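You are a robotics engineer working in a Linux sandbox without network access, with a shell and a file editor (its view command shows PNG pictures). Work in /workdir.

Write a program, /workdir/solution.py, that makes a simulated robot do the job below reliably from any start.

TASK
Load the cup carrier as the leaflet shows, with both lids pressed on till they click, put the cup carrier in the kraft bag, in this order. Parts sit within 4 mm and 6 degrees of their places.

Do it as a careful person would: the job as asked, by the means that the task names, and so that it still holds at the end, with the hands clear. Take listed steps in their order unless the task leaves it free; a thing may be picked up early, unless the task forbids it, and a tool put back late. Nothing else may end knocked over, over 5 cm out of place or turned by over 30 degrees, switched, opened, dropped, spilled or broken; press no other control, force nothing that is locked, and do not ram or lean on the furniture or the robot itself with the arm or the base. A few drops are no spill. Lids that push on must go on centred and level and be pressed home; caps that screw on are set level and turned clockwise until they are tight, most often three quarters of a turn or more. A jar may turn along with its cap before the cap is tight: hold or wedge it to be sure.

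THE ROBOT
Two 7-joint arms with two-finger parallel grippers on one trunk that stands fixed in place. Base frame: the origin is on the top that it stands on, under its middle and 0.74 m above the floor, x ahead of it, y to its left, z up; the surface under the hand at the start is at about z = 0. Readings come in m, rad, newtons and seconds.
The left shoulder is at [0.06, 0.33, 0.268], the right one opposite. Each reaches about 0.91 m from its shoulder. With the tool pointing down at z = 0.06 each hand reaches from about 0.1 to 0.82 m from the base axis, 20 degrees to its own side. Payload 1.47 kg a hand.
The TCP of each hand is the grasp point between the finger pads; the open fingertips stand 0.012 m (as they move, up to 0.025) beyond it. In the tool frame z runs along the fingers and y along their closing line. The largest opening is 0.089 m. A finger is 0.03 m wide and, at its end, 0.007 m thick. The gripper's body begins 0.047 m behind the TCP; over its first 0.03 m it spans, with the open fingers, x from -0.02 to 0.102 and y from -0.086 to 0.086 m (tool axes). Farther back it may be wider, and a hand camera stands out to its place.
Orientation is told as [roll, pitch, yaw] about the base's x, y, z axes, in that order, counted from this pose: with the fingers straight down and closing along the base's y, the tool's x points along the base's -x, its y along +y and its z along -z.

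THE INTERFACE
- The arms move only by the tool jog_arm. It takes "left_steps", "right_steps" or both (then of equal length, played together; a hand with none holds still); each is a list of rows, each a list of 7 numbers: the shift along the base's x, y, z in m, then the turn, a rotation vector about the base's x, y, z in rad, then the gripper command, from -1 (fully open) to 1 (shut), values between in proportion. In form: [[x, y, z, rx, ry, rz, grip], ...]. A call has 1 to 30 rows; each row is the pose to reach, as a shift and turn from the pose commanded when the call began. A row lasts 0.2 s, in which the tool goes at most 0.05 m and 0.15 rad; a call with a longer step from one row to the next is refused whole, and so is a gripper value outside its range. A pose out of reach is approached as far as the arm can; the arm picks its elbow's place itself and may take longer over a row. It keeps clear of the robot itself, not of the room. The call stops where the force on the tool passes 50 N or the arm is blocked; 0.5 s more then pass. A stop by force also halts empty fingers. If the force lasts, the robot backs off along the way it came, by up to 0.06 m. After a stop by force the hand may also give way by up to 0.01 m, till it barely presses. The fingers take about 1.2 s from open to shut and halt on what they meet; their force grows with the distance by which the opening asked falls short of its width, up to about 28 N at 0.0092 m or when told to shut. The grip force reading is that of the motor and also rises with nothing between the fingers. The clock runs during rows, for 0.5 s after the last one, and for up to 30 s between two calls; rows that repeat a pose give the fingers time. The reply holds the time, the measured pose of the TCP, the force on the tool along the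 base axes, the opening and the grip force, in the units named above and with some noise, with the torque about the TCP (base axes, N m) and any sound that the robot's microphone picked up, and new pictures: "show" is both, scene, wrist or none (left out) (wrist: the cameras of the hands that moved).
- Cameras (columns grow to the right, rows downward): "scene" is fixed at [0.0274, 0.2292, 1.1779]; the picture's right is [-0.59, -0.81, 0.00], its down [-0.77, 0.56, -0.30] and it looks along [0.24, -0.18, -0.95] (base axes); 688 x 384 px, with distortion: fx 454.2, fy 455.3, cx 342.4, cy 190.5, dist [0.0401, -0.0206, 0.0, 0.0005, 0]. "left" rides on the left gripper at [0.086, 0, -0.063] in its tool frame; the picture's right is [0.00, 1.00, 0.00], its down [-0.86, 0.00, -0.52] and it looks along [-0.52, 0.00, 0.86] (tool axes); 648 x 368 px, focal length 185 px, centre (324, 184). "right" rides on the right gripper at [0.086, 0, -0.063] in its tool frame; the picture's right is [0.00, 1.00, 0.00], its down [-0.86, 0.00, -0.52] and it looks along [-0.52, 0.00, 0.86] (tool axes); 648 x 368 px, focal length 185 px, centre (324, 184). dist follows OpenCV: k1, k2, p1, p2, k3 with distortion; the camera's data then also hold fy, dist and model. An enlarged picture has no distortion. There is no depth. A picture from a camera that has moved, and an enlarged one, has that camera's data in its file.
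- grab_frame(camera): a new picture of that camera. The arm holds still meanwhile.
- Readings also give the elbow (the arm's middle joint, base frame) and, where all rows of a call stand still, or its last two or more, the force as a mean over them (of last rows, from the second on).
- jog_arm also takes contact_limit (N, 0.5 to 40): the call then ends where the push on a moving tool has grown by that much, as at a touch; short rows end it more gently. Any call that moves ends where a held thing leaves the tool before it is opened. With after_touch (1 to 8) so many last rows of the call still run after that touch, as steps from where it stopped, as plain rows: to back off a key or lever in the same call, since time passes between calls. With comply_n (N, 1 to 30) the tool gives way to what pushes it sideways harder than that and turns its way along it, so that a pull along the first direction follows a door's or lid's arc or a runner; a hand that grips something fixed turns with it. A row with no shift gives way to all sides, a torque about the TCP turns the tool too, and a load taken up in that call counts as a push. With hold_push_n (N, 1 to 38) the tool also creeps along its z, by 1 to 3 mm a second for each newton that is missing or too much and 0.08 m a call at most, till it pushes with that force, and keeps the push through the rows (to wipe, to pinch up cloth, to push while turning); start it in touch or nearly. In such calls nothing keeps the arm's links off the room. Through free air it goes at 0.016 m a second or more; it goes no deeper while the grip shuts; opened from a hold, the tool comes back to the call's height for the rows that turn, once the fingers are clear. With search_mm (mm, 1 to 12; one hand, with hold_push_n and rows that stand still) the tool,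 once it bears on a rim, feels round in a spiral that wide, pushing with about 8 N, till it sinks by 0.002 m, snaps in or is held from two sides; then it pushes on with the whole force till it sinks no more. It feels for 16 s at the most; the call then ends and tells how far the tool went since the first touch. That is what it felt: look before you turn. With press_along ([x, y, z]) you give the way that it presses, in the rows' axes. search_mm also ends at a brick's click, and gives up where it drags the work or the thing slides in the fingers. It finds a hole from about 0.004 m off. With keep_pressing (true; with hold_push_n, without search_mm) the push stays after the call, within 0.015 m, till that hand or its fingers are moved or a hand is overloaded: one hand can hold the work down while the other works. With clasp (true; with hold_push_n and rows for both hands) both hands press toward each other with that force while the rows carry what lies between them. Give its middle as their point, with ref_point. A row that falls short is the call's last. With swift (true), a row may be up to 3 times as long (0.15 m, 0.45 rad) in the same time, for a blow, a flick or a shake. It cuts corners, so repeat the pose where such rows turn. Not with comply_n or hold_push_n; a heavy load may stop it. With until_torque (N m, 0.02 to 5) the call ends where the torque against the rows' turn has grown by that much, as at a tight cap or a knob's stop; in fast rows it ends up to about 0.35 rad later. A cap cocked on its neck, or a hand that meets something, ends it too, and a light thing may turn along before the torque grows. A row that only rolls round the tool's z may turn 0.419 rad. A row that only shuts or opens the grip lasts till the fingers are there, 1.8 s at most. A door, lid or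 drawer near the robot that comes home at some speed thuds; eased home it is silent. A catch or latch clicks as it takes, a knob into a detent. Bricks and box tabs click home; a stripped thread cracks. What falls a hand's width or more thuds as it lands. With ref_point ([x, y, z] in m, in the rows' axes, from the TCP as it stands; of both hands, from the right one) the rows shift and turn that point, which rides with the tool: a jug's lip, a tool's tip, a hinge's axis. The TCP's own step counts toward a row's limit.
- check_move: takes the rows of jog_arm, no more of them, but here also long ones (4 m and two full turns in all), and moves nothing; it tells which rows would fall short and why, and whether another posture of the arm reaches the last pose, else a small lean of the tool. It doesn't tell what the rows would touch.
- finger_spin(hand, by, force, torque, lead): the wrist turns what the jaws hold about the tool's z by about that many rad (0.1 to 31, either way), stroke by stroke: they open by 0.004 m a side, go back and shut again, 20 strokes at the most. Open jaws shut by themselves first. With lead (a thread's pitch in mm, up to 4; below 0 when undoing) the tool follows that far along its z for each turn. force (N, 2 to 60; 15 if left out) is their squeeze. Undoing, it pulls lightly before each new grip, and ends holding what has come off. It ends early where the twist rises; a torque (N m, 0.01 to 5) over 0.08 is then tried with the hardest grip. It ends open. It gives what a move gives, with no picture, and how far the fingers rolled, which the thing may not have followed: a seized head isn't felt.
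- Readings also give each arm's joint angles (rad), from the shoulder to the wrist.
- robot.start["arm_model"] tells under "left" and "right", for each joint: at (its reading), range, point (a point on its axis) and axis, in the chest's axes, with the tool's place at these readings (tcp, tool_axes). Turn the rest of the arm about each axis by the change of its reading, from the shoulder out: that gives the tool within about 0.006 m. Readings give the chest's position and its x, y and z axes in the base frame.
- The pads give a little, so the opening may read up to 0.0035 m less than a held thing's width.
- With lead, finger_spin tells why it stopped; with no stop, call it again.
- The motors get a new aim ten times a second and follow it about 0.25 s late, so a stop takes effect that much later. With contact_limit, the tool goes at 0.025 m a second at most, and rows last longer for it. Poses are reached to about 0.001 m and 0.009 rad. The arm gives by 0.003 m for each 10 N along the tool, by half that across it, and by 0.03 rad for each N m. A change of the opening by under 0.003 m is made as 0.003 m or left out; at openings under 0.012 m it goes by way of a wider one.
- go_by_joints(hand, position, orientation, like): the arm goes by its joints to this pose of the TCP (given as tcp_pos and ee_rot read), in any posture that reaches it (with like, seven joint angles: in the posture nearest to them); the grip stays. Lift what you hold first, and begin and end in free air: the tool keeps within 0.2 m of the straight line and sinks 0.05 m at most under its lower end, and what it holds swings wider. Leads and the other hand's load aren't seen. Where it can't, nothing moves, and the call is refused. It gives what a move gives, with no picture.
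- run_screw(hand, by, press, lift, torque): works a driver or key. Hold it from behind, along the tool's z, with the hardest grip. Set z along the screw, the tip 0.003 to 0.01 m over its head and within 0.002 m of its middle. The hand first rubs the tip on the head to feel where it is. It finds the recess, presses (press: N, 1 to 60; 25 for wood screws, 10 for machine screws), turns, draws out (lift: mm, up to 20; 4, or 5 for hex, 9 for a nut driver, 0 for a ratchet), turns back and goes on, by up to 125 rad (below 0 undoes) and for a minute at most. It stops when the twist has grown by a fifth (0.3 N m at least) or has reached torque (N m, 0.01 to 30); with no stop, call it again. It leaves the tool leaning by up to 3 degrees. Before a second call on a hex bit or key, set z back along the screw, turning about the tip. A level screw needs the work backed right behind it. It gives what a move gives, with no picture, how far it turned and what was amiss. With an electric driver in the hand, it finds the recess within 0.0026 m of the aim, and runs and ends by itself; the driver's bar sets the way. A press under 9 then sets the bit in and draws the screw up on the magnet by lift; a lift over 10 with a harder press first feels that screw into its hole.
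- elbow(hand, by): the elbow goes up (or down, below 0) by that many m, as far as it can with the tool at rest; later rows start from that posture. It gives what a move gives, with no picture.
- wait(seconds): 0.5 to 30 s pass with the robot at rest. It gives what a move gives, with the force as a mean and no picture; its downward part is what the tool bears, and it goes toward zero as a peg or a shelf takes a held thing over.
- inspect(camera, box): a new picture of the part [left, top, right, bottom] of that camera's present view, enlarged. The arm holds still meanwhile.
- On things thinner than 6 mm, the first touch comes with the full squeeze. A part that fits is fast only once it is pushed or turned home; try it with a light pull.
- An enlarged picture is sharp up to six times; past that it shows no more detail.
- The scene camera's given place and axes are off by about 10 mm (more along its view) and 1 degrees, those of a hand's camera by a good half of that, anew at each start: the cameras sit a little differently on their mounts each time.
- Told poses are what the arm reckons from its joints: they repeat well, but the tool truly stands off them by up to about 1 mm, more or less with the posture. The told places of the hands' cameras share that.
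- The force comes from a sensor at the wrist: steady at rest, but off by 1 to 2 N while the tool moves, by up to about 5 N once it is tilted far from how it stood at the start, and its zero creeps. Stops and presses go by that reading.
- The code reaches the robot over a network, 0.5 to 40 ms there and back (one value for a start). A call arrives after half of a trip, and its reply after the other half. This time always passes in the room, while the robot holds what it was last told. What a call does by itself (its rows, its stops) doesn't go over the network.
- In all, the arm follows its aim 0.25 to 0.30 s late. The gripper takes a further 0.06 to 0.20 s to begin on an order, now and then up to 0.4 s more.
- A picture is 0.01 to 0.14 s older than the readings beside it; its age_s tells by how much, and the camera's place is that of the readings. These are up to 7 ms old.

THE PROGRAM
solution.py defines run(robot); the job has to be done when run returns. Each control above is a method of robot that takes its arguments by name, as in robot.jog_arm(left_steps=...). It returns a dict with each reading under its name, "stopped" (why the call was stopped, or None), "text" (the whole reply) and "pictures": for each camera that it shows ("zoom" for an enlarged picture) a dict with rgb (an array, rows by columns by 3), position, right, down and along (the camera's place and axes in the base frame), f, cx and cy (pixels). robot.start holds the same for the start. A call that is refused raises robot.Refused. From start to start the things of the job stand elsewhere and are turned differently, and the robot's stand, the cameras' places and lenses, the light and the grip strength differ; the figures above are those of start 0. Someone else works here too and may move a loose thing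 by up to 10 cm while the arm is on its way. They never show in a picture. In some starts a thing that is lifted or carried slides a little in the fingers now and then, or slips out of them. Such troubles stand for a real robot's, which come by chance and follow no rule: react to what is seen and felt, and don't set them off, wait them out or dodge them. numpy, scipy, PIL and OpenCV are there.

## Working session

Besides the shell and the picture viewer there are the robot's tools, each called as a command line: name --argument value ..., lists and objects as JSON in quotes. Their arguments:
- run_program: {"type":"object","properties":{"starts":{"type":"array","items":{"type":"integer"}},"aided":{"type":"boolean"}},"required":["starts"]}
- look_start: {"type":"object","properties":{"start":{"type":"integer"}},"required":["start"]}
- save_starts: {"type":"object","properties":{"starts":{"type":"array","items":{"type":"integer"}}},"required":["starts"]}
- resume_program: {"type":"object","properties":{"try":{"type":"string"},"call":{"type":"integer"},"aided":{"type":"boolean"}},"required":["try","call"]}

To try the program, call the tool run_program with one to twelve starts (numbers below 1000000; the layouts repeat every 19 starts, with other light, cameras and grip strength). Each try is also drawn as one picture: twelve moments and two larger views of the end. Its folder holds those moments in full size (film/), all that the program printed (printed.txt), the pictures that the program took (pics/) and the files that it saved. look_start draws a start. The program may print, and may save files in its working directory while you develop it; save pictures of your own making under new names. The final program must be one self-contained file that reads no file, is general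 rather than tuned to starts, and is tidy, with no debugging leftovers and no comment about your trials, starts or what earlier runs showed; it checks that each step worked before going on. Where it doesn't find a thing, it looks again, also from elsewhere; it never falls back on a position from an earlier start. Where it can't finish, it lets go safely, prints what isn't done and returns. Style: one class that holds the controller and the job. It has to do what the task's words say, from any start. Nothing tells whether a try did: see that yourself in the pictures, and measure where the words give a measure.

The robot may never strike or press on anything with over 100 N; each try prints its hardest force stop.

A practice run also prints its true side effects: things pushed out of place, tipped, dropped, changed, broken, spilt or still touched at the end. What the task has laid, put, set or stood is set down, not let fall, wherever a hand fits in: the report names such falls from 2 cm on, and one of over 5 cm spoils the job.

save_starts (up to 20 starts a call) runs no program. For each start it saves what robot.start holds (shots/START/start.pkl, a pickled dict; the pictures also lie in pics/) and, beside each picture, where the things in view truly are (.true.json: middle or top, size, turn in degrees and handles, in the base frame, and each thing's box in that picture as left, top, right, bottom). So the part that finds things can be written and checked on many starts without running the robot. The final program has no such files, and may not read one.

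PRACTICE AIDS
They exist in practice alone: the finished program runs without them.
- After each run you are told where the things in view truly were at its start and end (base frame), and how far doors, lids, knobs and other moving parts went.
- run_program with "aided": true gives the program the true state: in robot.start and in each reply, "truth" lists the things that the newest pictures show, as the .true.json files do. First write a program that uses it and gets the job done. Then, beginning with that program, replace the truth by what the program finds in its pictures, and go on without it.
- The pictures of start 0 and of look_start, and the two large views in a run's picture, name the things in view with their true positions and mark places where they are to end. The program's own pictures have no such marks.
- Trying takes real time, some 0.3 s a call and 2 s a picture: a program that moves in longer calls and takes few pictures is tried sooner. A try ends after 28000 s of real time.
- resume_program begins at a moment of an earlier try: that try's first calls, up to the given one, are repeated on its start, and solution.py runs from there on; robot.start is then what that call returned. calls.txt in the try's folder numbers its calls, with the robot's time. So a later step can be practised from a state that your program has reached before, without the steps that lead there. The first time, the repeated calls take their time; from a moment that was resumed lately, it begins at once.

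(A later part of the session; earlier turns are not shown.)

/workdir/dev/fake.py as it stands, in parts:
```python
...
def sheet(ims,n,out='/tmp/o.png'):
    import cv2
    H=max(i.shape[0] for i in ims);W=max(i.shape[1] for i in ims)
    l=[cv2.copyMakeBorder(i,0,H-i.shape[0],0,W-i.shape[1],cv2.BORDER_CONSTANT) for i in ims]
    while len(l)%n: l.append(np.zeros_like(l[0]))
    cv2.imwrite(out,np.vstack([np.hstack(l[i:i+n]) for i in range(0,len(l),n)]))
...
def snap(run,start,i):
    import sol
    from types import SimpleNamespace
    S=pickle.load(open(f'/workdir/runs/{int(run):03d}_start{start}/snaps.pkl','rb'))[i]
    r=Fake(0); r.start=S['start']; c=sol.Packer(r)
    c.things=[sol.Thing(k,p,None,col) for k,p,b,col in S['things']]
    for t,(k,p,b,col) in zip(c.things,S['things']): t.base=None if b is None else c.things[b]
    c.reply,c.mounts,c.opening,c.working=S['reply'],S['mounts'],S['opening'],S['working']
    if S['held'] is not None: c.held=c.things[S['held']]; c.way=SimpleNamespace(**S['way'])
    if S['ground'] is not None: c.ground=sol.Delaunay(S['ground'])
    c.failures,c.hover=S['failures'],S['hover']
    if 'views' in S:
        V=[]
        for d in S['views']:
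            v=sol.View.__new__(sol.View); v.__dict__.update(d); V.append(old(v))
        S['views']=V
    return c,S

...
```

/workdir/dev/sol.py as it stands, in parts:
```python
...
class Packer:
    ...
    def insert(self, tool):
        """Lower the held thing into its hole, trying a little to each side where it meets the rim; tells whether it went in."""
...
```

run_program --starts '[114,115,116,117,118,119,120,121,122,123]'

```text
start 114: the program ran to its end; ended at 818 s after 638 calls; force stops 0; side effects: order bag was pushed out of place; order bag is still touched; carrier was dropped, not set down; cup carrier was let fall 21 cm into its place; picture: runs/051_start114/film.png
truly, at the start (base frame, m): cup carrier middle [0.266, -0.155, 0.089], turned -20.0 degrees; black tea cup middle [0.265, 0.016, 0.058], turned -67.0 degrees; syrup vial middle [0.437, 0.349, 0.035], turned 159.0 degrees; green tea cup middle [0.176, 0.115, 0.058], turned 2.0 degrees; syrup vial middle [0.171, 0.26, 0.035], turned -115.0 degrees; paper-wrapped straw middle [0.409, 0.272, 0.08], turned -74.0 degrees; paper-wrapped straw middle [0.361, 0.258, 0.08], turned -74.0 degrees; napkin bundle middle [0.289, 0.238, 0.05], turned -164.0 degrees; sip lid middle [0.406, 0.027, 0.01], turned -129.0 degrees; sip lid middle [0.007, 0.131, 0.01], turned -161.0 degrees; kraft bag middle [0.259, -0.41, 0.075]
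truly, at the end (base frame, m): cup carrier middle [0.158, -0.552, 0.093], turned 149.0 degrees; black tea cup middle [0.211, -0.564, 0.077], turned -131.0 degrees; syrup vial middle [0.182, -0.611, 0.055], turned 116.0 degrees; paper-wrapped straw middle [0.205, -0.62, 0.096], turned -31.0 degrees; napkin bundle middle [0.14, -0.584, 0.062], turned 149.0 degrees; sip lid middle [0.209, -0.562, 0.139], turned -32.0 degrees; kraft bag middle [0.145, -0.541, 0.051]
Stopped, since a carrier is nowhere to be seen. Not in place: carrier.

start 115: the program ran to its end; ended at 580 s after 399 calls; force stops 0; side effects: none; picture: runs/051_start115/film.png
truly, at the start (base frame, m): cup carrier middle [0.315, -0.249, 0.089], turned -103.0 degrees; black tea cup middle [0.352, -0.047, 0.058], turned 69.0 degrees; syrup vial middle [0.094, 0.166, 0.035], turned -49.0 degrees; green tea cup middle [0.244, 0.286, 0.058], turned -59.0 degrees; syrup vial middle [0.365, 0.191, 0.035], turned -105.0 degrees; paper-wrapped straw middle [0.423, 0.115, 0.08], turned -84.0 degrees; paper-wrapped straw middle [0.373, 0.109, 0.08], turned -84.0 degrees; napkin bundle middle [0.298, 0.101, 0.05], turned -174.0 degrees; sip lid middle [0.075, -0.171, 0.01], turned 110.0 degrees; sip lid middle [0.24, -0.079, 0.01], turned 123.0 degrees; kraft bag middle [0.259, -0.51, 0.075]; straw stand middle [0.348, 0.107, 0.02], turned -174.0 degrees
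truly, at the end (base frame, m): cup carrier middle [0.256, -0.51, 0.089], turned 90.0 degrees; black tea cup middle [0.272, -0.561, 0.07], turned -157.0 degrees; syrup vial middle [0.218, -0.461, 0.047], turned 162.0 degrees; green tea cup middle [0.273, -0.457, 0.07], turned -179.0 degrees; syrup vial middle [0.219, -0.559, 0.047], turned 75.0 degrees; paper-wrapped straw middle [0.219, -0.431, 0.087], turned 166.0 degrees; paper-wrapped straw middle [0.22, -0.591, 0.087], turned 90.0 degrees; napkin bundle middle [0.219, -0.51, 0.057], turned -90.0 degrees; sip lid middle [0.272, -0.561, 0.132], turned 169.0 degrees; sip lid middle [0.273, -0.457, 0.132], turned -117.0 degrees; kraft bag middle [0.257, -0.512, 0.075]

start 116: the program ran to its end; ended at 770 s after 543 calls; force stops 0; side effects: order bag was pushed out of place; picture: runs/051_start116/film.png
truly, at the start (base frame, m): cup carrier middle [0.355, 0.156, 0.089], turned 92.0 degrees; black tea cup middle [0.358, 0.468, 0.058], turned -86.0 degrees; syrup vial middle [0.149, 0.658, 0.035], turned 158.0 degrees; green tea cup middle [0.271, 0.47, 0.058], turned -2.0 degrees; syrup vial middle [0.083, 0.692, 0.035], turned 158.0 degrees; paper-wrapped straw middle [0.19, 0.447, 0.08], turned -117.0 degrees; paper-wrapped straw middle [0.145, 0.469, 0.08], turned -117.0 degrees; napkin bundle middle [0.078, 0.503, 0.05], turned 153.0 degrees; sip lid middle [0.236, 0.059, 0.01], turned -91.0 degrees; sip lid middle [0.146, 0.244, 0.01], turned 157.0 degrees; kraft bag middle [0.259, -0.11, 0.075]
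truly, at the end (base frame, m): syrup vial middle [0.558, -0.128, 0.011], turned 138.0 degrees; kraft bag middle [0.384, -0.116, 0.096]
A straw was not seen to stand upright in its hole.

start 117: the program ran to its end; ended at 917 s after 463 calls; force stops 0; side effects: none; picture: runs/051_start117/film.png
truly, at the start (base frame, m): cup carrier middle [0.237, 0.211, 0.089], turned 16.0 degrees; black tea cup middle [0.408, 0.359, 0.058], turned -55.0 degrees; syrup vial middle [0.078, 0.554, 0.035], turned 159.0 degrees; green tea cup middle [0.302, 0.668, 0.058], turned -52.0 degrees; syrup vial middle [0.129, 0.588, 0.035], turned 80.0 degrees; paper-wrapped straw middle [0.356, 0.529, 0.08], turned -59.0 degrees; paper-wrapped straw middle [0.314, 0.503, 0.08], turned -59.0 degrees; napkin bundle middle [0.249, 0.464, 0.05], turned -149.0 degrees; sip lid middle [0.177, 0.356, 0.01], turned -164.0 degrees; sip lid middle [0.077, 0.682, 0.01], turned 15.0 degrees; kraft bag middle [0.259, -0.11, 0.075]
truly, at the end (base frame, m): cup carrier middle [0.237, 0.211, 0.089], turned 16.0 degrees; black tea cup middle [0.408, 0.359, 0.058], turned -55.0 degrees; syrup vial middle [0.384, 0.176, 0.011], turned -160.0 degrees; green tea cup middle [0.302, 0.668, 0.058], turned -52.0 degrees; syrup vial middle [0.273, 0.26, 0.047], turned 21.0 degrees; paper-wrapped straw middle [0.356, 0.529, 0.08], turned -59.0 degrees; paper-wrapped straw middle [0.314, 0.503, 0.08], turned -59.0 degrees; napkin bundle middle [0.249, 0.464, 0.05], turned -149.0 degrees; sip lid middle [0.177, 0.356, 0.01], turned -164.0 degrees; sip lid middle [0.077, 0.682, 0.01], turned 15.0 degrees; kraft bag middle [0.259, -0.11, 0.075]
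Stopped, since a vial does not go into its place. Not in place: vial, napkin, cup, cup, lid, lid, straw, straw, carrier.

start 118: the program ran to its end; ended at 706 s after 472 calls; force stops 0; side effects: none; picture: runs/051_start118/film.png
truly, at the start (base frame, m): cup carrier middle [0.37, -0.136, 0.089], turned 51.0 degrees; black tea cup middle [0.064, -0.073, 0.058], turned -42.0 degrees; syrup vial middle [0.12, 0.086, 0.035], turned 19.0 degrees; green tea cup middle [0.211, -0.102, 0.058], turned -24.0 degrees; syrup vial middle [0.24, 0.066, 0.035], turned -78.0 degrees; paper-wrapped straw middle [0.043, 0.172, 0.08], turned -60.0 degrees; paper-wrapped straw middle [0.0, 0.147, 0.08], turned -60.0 degrees; napkin bundle middle [-0.064, 0.109, 0.05], turned -150.0 degrees; sip lid middle [0.292, -0.006, 0.01], turned -129.0 degrees; sip lid middle [0.158, 0.19, 0.01], turned -42.0 degrees; kraft bag middle [0.473, -0.319, 0.075]; leaflet middle [0.415, 0.233, 0.133], turned -43.0 degrees
truly, at the end (base frame, m): cup carrier middle [0.475, -0.32, 0.089], turned 135.0 degrees; black tea cup middle [0.523, -0.345, 0.07], turned -18.0 degrees; syrup vial middle [0.484, -0.381, 0.047], turned 56.0 degrees; green tea cup middle [0.449, -0.271, 0.07], turned 6.0 degrees; syrup vial middle [0.413, -0.312, 0.047], turned 148.0 degrees; paper-wrapped straw middle [0.504, -0.403, 0.087], turned -29.0 degrees; paper-wrapped straw middle [0.392, -0.288, 0.087], turned -15.0 degrees; napkin bundle middle [0.449, -0.346, 0.057], turned -45.0 degrees; sip lid middle [0.523, -0.345, 0.132], turned 138.0 degrees; sip lid middle [0.449, -0.271, 0.132], turned -130.0 degrees; kraft bag middle [0.469, -0.32, 0.075]

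start 119: the program ran to its end; ended at 544 s after 389 calls; force stops 0; side effects: none; picture: runs/051_start119/film.png
truly, at the start (base frame, m): cup carrier middle [0.347, -0.094, 0.089], turned -12.0 degrees; black tea cup middle [0.41, 0.303, 0.058], turned -78.0 degrees; syrup vial middle [0.353, 0.425, 0.035], turned 5.0 degrees; green tea cup middle [0.205, 0.323, 0.058], turned -161.0 degrees; paper-wrapped straw middle [0.315, 0.193, 0.08], turned -94.0 degrees; paper-wrapped straw middle [0.265, 0.196, 0.08], turned -94.0 degrees; napkin bundle middle [0.19, 0.202, 0.05], turned 176.0 degrees; sip lid middle [0.2, 0.068, 0.01], turned 85.0 degrees; sip lid middle [0.335, 0.081, 0.01], turned -120.0 degrees; kraft bag middle [0.259, -0.41, 0.075]
truly, at the end (base frame, m): cup carrier middle [0.257, -0.41, 0.089], turned -91.0 degrees; black tea cup middle [0.241, -0.358, 0.07], turned 100.0 degrees; syrup vial middle [0.295, -0.361, 0.047], turned 64.0 degrees; green tea cup middle [0.24, -0.463, 0.07], turned 109.0 degrees; syrup vial middle [0.293, -0.459, 0.047], turned -123.0 degrees; paper-wrapped straw middle [0.295, -0.33, 0.087], turned 74.0 degrees; paper-wrapped straw middle [0.292, -0.49, 0.087], turned 44.0 degrees; napkin bundle middle [0.295, -0.411, 0.057], turned -90.0 degrees; sip lid middle [0.241, -0.358, 0.132], turned -21.0 degrees; sip lid middle [0.24, -0.463, 0.132], turned -106.0 degrees; kraft bag middle [0.259, -0.409, 0.075]

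start 120: the program ran to its end; ended at 672 s after 455 calls; force stops 0; side effects: none; picture: runs/051_start120/film.png
truly, at the start (base frame, m): cup carrier middle [0.322, -0.068, 0.089], turned 141.0 degrees; black tea cup middle [0.285, 0.234, 0.058], turned -123.0 degrees; syrup vial middle [0.179, 0.235, 0.035], turned 143.0 degrees; green tea cup middle [0.388, 0.15, 0.058], turned -106.0 degrees; syrup vial middle [0.328, 0.444, 0.035], turned -121.0 degrees; paper-wrapped straw middle [0.33, 0.335, 0.08], turned -90.0 degrees; paper-wrapped straw middle [0.28, 0.335, 0.08], turned -90.0 degrees; napkin bundle middle [0.205, 0.335, 0.05], turned -180.0 degrees; sip lid middle [0.032, 0.184, 0.01], turned -131.0 degrees; sip lid middle [0.401, 0.264, 0.01], turned -3.0 degrees; kraft bag middle [0.259, -0.31, 0.075]
truly, at the end (base frame, m): cup carrier middle [0.267, -0.31, 0.089], turned -90.0 degrees; black tea cup middle [0.25, -0.257, 0.07], turned 29.0 degrees; syrup vial middle [0.305, -0.262, 0.047], turned 8.0 degrees; green tea cup middle [0.25, -0.361, 0.07], turned -77.0 degrees; syrup vial middle [0.304, -0.359, 0.047], turned 149.0 degrees; paper-wrapped straw middle [0.304, -0.389, 0.087], turned 104.0 degrees; paper-wrapped straw middle [0.305, -0.23, 0.087], turned 150.0 degrees; napkin bundle middle [0.305, -0.31, 0.057], turned 89.0 degrees; sip lid middle [0.25, -0.257, 0.132], turned -85.0 degrees; sip lid middle [0.25, -0.361, 0.132], turned -169.0 degrees; kraft bag middle [0.258, -0.313, 0.07]

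start 121: the program ran to its end; ended at 595 s after 401 calls; force stops 0; side effects: none; picture: runs/051_start121/film.png
truly, at the start (base frame, m): cup carrier middle [0.211, 0.048, 0.089], turned -129.0 degrees; black tea cup middle [0.367, 0.243, 0.058], turned 180.0 degrees; syrup vial middle [0.172, 0.553, 0.035], turned 86.0 degrees; green tea cup middle [0.335, 0.329, 0.058], turned 35.0 degrees; syrup vial middle [0.181, 0.488, 0.035], turned -119.0 degrees; paper-wrapped straw middle [0.384, 0.45, 0.08], turned -84.0 degrees; paper-wrapped straw middle [0.334, 0.445, 0.08], turned -84.0 degrees; napkin bundle middle [0.26, 0.437, 0.05], turned -174.0 degrees; sip lid middle [0.196, 0.258, 0.01], turned 57.0 degrees; sip lid middle [0.071, 0.512, 0.01], turned -144.0 degrees; kraft bag middle [0.259, -0.21, 0.075]
truly, at the end (base frame, m): cup carrier middle [0.267, -0.209, 0.089], turned 90.0 degrees; black tea cup middle [0.283, -0.261, 0.07], turned 174.0 degrees; syrup vial middle [0.231, -0.16, 0.047], turned -50.0 degrees; green tea cup middle [0.285, -0.159, 0.07], turned 79.0 degrees; syrup vial middle [0.231, -0.258, 0.047], turned 15.0 degrees; paper-wrapped straw middle [0.232, -0.128, 0.087], turned -60.0 degrees; paper-wrapped straw middle [0.23, -0.29, 0.087], turned 149.0 degrees; napkin bundle middle [0.23, -0.209, 0.057], turned -91.0 degrees; sip lid middle [0.283, -0.261, 0.132], turned 41.0 degrees; sip lid middle [0.285, -0.159, 0.132], turned -130.0 degrees; kraft bag middle [0.256, -0.209, 0.075]

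start 122: the program ran to its end; ended at 685 s after 485 calls; force stops 0; side effects: none; picture: runs/051_start122/film.png
truly, at the start (base frame, m): cup carrier middle [0.325, -0.205, 0.089], turned -54.0 degrees; black tea cup middle [0.21, 0.291, 0.058], turned 32.0 degrees; syrup vial middle [0.416, 0.217, 0.035], turned 80.0 degrees; green tea cup middle [0.306, -0.016, 0.058], turned 8.0 degrees; syrup vial middle [0.415, 0.124, 0.035], turned 33.0 degrees; paper-wrapped straw middle [0.272, 0.17, 0.08], turned -102.0 degrees; paper-wrapped straw middle [0.223, 0.181, 0.08], turned -102.0 degrees; napkin bundle middle [0.15, 0.197, 0.05], turned 168.0 degrees; sip lid middle [0.164, -0.001, 0.01], turned 160.0 degrees; sip lid middle [0.29, 0.079, 0.01], turned -62.0 degrees; kraft bag middle [0.259, -0.46, 0.075]
truly, at the end (base frame, m): cup carrier middle [0.26, -0.462, 0.089], turned 90.0 degrees; black tea cup middle [0.277, -0.514, 0.07], turned -44.0 degrees; syrup vial middle [0.224, -0.511, 0.047], turned 31.0 degrees; green tea cup middle [0.278, -0.41, 0.07], turned 117.0 degrees; syrup vial middle [0.221, -0.413, 0.047], turned -147.0 degrees; paper-wrapped straw middle [0.221, -0.383, 0.087], turned -15.0 degrees; paper-wrapped straw middle [0.222, -0.543, 0.087], turned 100.0 degrees; napkin bundle middle [0.221, -0.462, 0.057], turned -89.0 degrees; sip lid middle [0.277, -0.514, 0.132], turned 85.0 degrees; sip lid middle [0.278, -0.41, 0.132], turned -18.0 degrees; kraft bag middle [0.258, -0.461, 0.075]

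start 123: the program ran to its end; ended at 545 s after 390 calls; force stops 0; side effects: none; picture: runs/051_start123/film.png
truly, at the start (base frame, m): cup carrier middle [0.32, -0.163, 0.089], turned -18.0 degrees; black tea cup middle [0.13, 0.096, 0.058], turned 106.0 degrees; syrup vial middle [0.466, 0.288, 0.035], turned -145.0 degrees; green tea cup middle [0.272, 0.108, 0.058], turned 107.0 degrees; syrup vial middle [0.485, 0.233, 0.035], turned -135.0 degrees; paper-wrapped straw middle [0.317, 0.228, 0.08], turned -90.0 degrees; paper-wrapped straw middle [0.267, 0.228, 0.08], turned -90.0 degrees; napkin bundle middle [0.192, 0.228, 0.05], turned -180.0 degrees; sip lid middle [0.352, 0.336, 0.01], turned -130.0 degrees; sip lid middle [0.027, 0.226, 0.01], turned 107.0 degrees; kraft bag middle [0.259, -0.41, 0.075]
truly, at the end (base frame, m): cup carrier middle [0.255, -0.409, 0.089], turned 90.0 degrees; black tea cup middle [0.271, -0.462, 0.07], turned 45.0 degrees; syrup vial middle [0.219, -0.36, 0.047], turned -46.0 degrees; green tea cup middle [0.273, -0.357, 0.07], turned 166.0 degrees; syrup vial middle [0.217, -0.457, 0.047], turned 59.0 degrees; paper-wrapped straw middle [0.219, -0.33, 0.087], turned 15.0 degrees; paper-wrapped straw middle [0.218, -0.49, 0.087], turned 90.0 degrees; napkin bundle middle [0.217, -0.409, 0.057], turned 90.0 degrees; sip lid middle [0.273, -0.357, 0.132], turned -115.0 degrees; sip lid middle [0.271, -0.462, 0.132], turned -44.0 degrees; kraft bag middle [0.256, -0.412, 0.075]
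```

View /workdir/runs/051_start114/film.png

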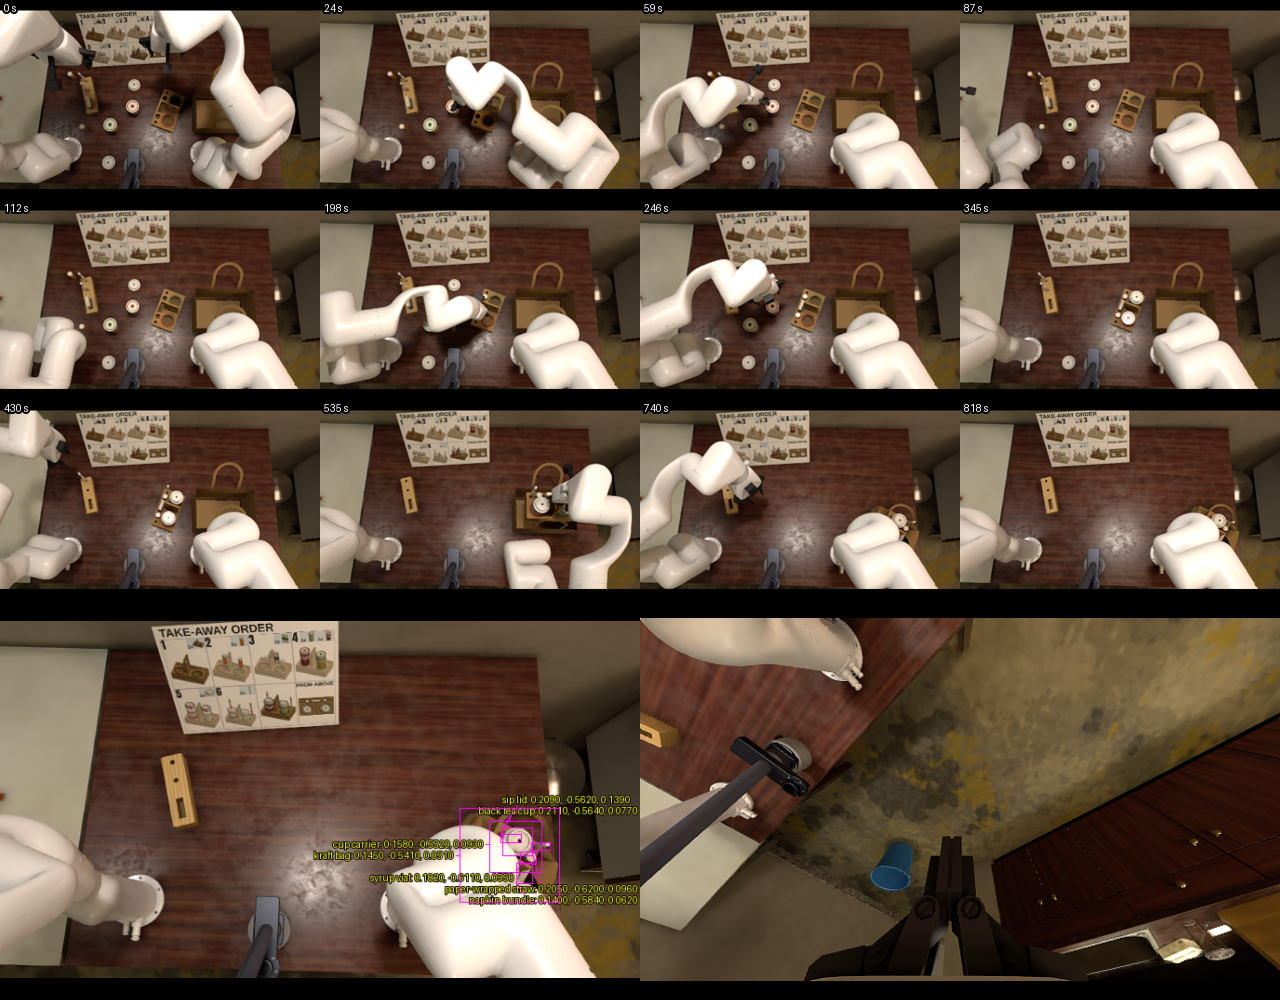

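View /workdir/runs/051_start116/film.png

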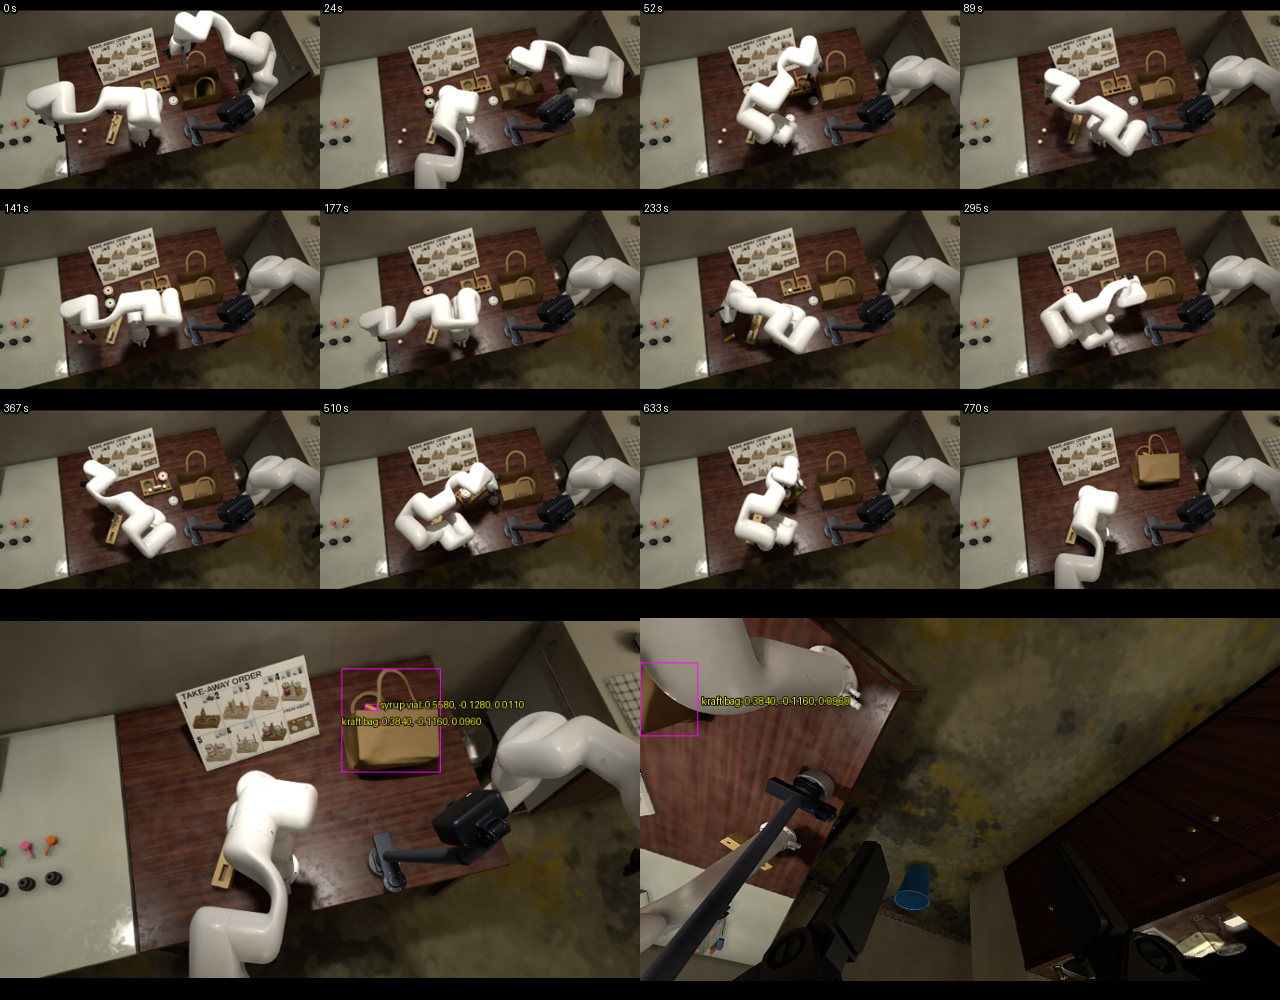

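```bash
cd /workdir; ls runs/051_start114 runs/051_start114/pics | head -20; sed -n 1,5p runs/051_start114/calls.txt | cut -c1-300; grep -n -i "left the tool\|thud\|stopped" runs/051_start11[467]/calls.txt | cut -c1-220 | head -60
```

```text
runs/051_start114:
calls.txt
film
film.png
pics
printed.txt
solution.py

runs/051_start114/pics:
000_left.json
000_left.png
000_right.json
000_right.png
000_scene.json
000_scene.png
006_right.json
006_right.png
010_right.json
010_right.png
013_right.json
1 3.6 s go_by_joints
2 6.7 s go_by_joints
3 8.7 s go_by_joints
4 9.7 s wait
5 9.8 s grab_frame
```

```bash
cd /workdir; awk '$2>500 && $2<640' runs/051_start114/calls.txt | tr '\n' ';' | cut -c1-3000; echo; ls runs/051_start114/pics/*.png | tr '\n' ' ' | sed 's#runs/051_start114/pics/##g' | cut -c1-3000; echo; echo; awk '$2>640' runs/051_start116/calls.txt | tr '\n' ';' | cut -c1-3000;  echo; ls runs/051_start116/pics/*.png | tail -32| tr '\n' ' ' | sed 's#runs/051_start116/pics/##g'; cat runs/051_start116/pics/$(ls runs/051_start116/pics | grep json | tail -1)
```

```text
368 500.1 s jog_arm;369 506.7 s jog_arm;370 513.4 s jog_arm;371 520.1 s jog_arm;372 524.2 s jog_arm;373 530.2 s jog_arm;374 531.2 s wait;375 531.3 s grab_frame;376 531.3 s inspect;377 535.1 s jog_arm;378 542.7 s jog_arm;379 549.3 s jog_arm;380 556.0 s jog_arm;381 562.6 s jog_arm;382 566.8 s jog_arm;383 573.4 s jog_arm;384 574.4 s wait;385 574.5 s grab_frame;386 576.2 s jog_arm;387 583.0 s jog_arm;388 589.6 s jog_arm;389 590.7 s wait;390 590.7 s grab_frame;391 590.7 s inspect;392 594.5 s jog_arm;393 595.5 s jog_arm;394 597.6 s go_by_joints;395 598.7 s wait;396 598.7 s grab_frame;397 598.7 s inspect;398 600.7 s go_by_joints;399 601.7 s wait;400 601.8 s grab_frame;401 601.8 s inspect;402 604.2 s go_by_joints;403 605.2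 s wait;404 605.2 s grab_frame;405 605.3 s inspect;406 607.5 s go_by_joints;407 608.6 s wait;408 608.6 s grab_frame;409 608.6 s inspect;410 610.6 s go_by_joints;411 611.7 s wait;412 611.7 s grab_frame;413 611.7 s inspect;414 614.5 s go_by_joints;415 615.5 s wait;416 615.5 s grab_frame;417 615.6 s inspect;418 617.5 s go_by_joints;419 618.5 s wait;420 618.6 s grab_frame;421 618.6 s inspect;422 620.9 s go_by_joints;423 622.0 s wait;424 622.0 s grab_frame;425 622.0 s inspect;426 624.4 s go_by_joints;427 625.5 s wait;428 625.5 s grab_frame;429 625.5 s inspect;430 627.5 s go_by_joints;431 628.5 s wait;432 628.5 s grab_frame;433 628.6 s inspect;434 632.2 s go_by_joints;435 633.2 s wait;436 633.2 s grab_frame;437 633.2 s inspect;438 635.2 s go_by_joints;439 636.3 s wait;440 636.3 s grab_frame;441 636.3 s inspect;442 638.7 s go_by_joints;443 639.8 s wait;444 639.8 s grab_frame;445 639.8 s inspect;

000_left.png 000_right.png 000_scene.png 006_right.png 010_right.png 013_right.png 017_right.png 020_right.png 024_right.png 027_right.png 031_right.png 034_right.png 038_right.png 047_left.png 051_left.png 055_left.png 058_left.png 062_left.png 065_left.png 069_left.png 072_left.png 076_left.png 079_left.png 083_left.png 086_left.png 090_left.png 093_left.png 097_left.png 100_left.png 104_left.png 107_left.png 111_left.png 114_left.png 119_left.png 120_zoom.png 124_left.png 125_zoom.png 132_left.png 133_zoom.png 134_zoom.png 142_left.png 143_zoom.png 147_left.png 148_zoom.png 152_left.png 153_zoom.png 160_left.png 161_zoom.png 162_zoom.png 170_left.png 171_zoom.png 175_left.png 176_zoom.png 179_left.png 180_zoom.png 189_left.png 190_zoom.png 191_zoom.png 198_left.png 199_zoom.png 204_left.png 205_zoom.png 208_left.png 209_zoom.png 216_left.png 217_zoom.png 218_zoom.png 225_left.png 226_zoom.png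 231_left.png 232_zoom.png 235_left.png 236_zoom.png 242_left.png 243_zoom.png 244_zoom.png 252_left.png 253_zoom.png 257_left.png 258_zoom.png 262_left.png 263_zoom.png 269_left.png 270_zoom.png 271_zoom.png 285_left.png 286_zoom.png 296_right.png 297_zoom.png 300_right.png 301_zoom.png 308_right.png 309_zoom.png 310_zoom.png 324_right.png 325_zoom.png 332_left.png 333_zoom.png 336_left.png 337_zoom.png 344_left.png 345_zoom.png 346_zoom.png 353_left.png 354_zoom.png 359_left.png 360_zoom.png 363_left.png 364_zoom.png 370_left.png 371_zoom.png 372_zoom.png 380_left.png 381_zoom.png 385_left.png 386_zoom.png 390_left.png 391_zoom.png 400_right.png 401_zoom.png 404_right.png 405_zoom.png 416_right.png 417_zoom.png 428_right.png 433_right.png 434_zoom.png 440_right.png 441_zoom.png 444_right.png 445_zoom.png 448_right.png 449_zoom.png 452_right.png 453_zoom.png 456_right.png 457_zoom.png 460_right.png 461_zoom.png 464_right.png 465_zoom.png 468_right.png 469_zoom.png 472_right.png 473_zoom.png 476_right.png 477_zoom.png 481_right.png 482_zoom.png 485_right.png 486_zoom.png 489_right.png 490_zoom.png 493_right.png 494_zoom.png 497_right.png 498_zoom.png 501_right.png 502_zoom.png 505_right.png 506_zoom.png 509_right.png 510_zoom.png 513_right.png 514_zoom.png 517_right.png 518_zoom.png 522_right.png 523_zoom.png 526_right.png 527_zoom.png 530_right.png 531_zoom.png 534_right.png 535_zoom.png 538_right.png 539_zoom.png 542_right.png 543_zoom.png 546_right.png 547_zoom.png 550_right.png 551_zoom.png 554_right.png 555_zoom.png 558_right.png 559_zoom.png 563_right.png 564_zoom.png 567_right.png 568_zoom.png 571_right.png 572_zoom.png 575_right.png 576_zoom.png 579_right.png 580_zoom.png 586_left.png 587_zoom.png 590_left.png 591_zoom.png 594_left.png 595_zoom.png 599_left.png 600_zoom.png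 603_left.png 604_zoom.png 607_left.png 608_zoom.png 611_left.png 612_zoom.png 615_left.png 616_zoom.png 619_left.png 620_zoom.png 623_left.png 624_zoom.png 627_left.png 628_zoom.png 631_left.png 632_zoom.png 635_left.png 636_zoom.png 639_left.png 640_zoom.png 644_left.png 645_zo


452 646.0 s jog_arm;453 653.4 s jog_arm;454 657.6 s jog_arm;455 663.6 s jog_arm;456 664.6 s wait;457 664.6 s grab_frame;458 664.7 s inspect;459 669.3 s jog_arm;460 678.4 s jog_arm;461 679.8 s jog_arm;462 682.3 s jog_arm;463 683.3 s wait;464 683.4 s grab_frame;465 683.4 s inspect;466 687.2 s jog_arm;467 689.0 s go_by_joints;468 690.0 s wait;469 690.0 s grab_frame;470 690.1 s inspect;471 692.2 s jog_arm;472 694.3 s jog_arm;473 696.1 s jog_arm;474 697.7 s jog_arm;475 699.4 s jog_arm;476 702.1 s jog_arm;477 702.9 s go_by_joints;478 703.9 s wait;479 703.9 s grab_frame;480 704.0 s inspect;481 706.6 s jog_arm;482 707.4 s go_by_joints;483 708.5 s wait;484 708.5 s grab_frame;485 708.5 s inspect;486 711.2 s jog_arm;487 712.0 s go_by_joints;488 713.1 s wait;489 713.1 s grab_frame;490 713.1 s inspect;491 715.8 s jog_arm;492 716.6 s go_by_joints;493 717.6 s wait;494 717.6 s grab_frame;495 717.7 s inspect;496 720.4 s jog_arm;497 721.2 s go_by_joints;498 722.2 s wait;499 722.2 s grab_frame;500 722.3 s inspect;501 725.0 s jog_arm;502 725.8 s go_by_joints;503 726.8 s wait;504 726.9 s grab_frame;505 726.9 s inspect;506 731.1 s jog_arm;507 733.1 s go_by_joints;508 734.2 s wait;509 734.2 s grab_frame;510 734.2 s inspect;511 737.5 s jog_arm;512 738.4 s go_by_joints;513 739.4 s wait;514 739.4 s grab_frame;515 739.4 s inspect;516 742.4 s jog_arm;517 743.2 s go_by_joints;518 744.3 s wait;519 744.3 s grab_frame;520 744.3 s inspect;521 747.3 s jog_arm;522 748.1 s go_by_joints;523 749.1 s wait;524 749.2 s grab_frame;525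 749.2 s inspect;526 751.9 s jog_arm;527 752.7 s go_by_joints;528 753.7 s wait;529 753.8 s grab_frame;530 753.8 s inspect;531 756.5 s jog_arm;532 757.3 s go_by_joints;533 758.3 s wait;534 758.3 s grab_frame;535 758.4 s inspect;536 761.0 s jog_arm;537 761.8 s go_by_joints;538 762.9 s wait;539 762.9 s grab_frame;540 762.9 s inspect;541 765.3 s go_by_joints;542 767.7 s go_by_joints;543 770.3 s go_by_joints;

501_left.png 502_zoom.png 509_left.png 510_zoom.png 514_left.png 515_zoom.png 524_left.png 525_zoom.png 530_left.png 531_zoom.png 535_left.png 536_zoom.png 540_left.png 541_zoom.png 545_left.png 546_zoom.png 550_left.png 551_zoom.png 555_left.png 556_zoom.png 560_left.png 561_zoom.png 566_left.png 567_zoom.png 571_left.png 572_zoom.png 576_left.png 577_zoom.png 581_left.png 582_zoom.png 586_left.png 587_zoom.png {"position": [0.2673, -0.1119, 0.3963], "right": [0.8739, -0.486, 0.0005], "down": [-0.3746, -0.673, 0.6378], "along": [-0.3097, -0.5576, -0.7701], "f": 708.8, "cx": 324.0, "cy": 463.8, "age_s": 0.042}
```

```bash
cd /workdir; cat > dev/pics.py <<'E'
import sys,glob,cv2; sys.path.insert(0,'dev')
from fake import sheet
run,start=sys.argv[1].split(':'); d=f'/workdir/runs/{int(run):03d}_start{start}/'; ims=[]
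for a in sys.argv[2:]:
    f=sorted(glob.glob(d+('film/'+a[1:]+'*' if a[0]=='f' else 'pics/%03d_*.png'%int(a))))[0]; im=cv2.imread(f); im=(255*(im/255.)**0.7).astype('uint8')
    k=min(1,648/im.shape[1],480/im.shape[0]); im=cv2.resize(im,None,fx=k,fy=k,interpolation=cv2.INTER_AREA); cv2.putText(im,f.split('/')[-1],(4,14),0,0.5,(0,255,255),1); ims.append(im)
sheet(ims,2 if len(ims)<5 else 3)
E
ls runs/051_start114/film; python3 dev/pics.py 51:114 404 416 417 428 433 440; cp /tmp/o.png /tmp/o1.png;  python3 dev/pics.py 51:116 501 502 509 510 514 524
```

```text
00_0s.png
01_24s.png
02_59s.png
03_87s.png
04_112s.png
05_198s.png
06_246s.png
07_345s.png
08_430s.png
09_535s.png
10_740s.png
11_818s.png
```

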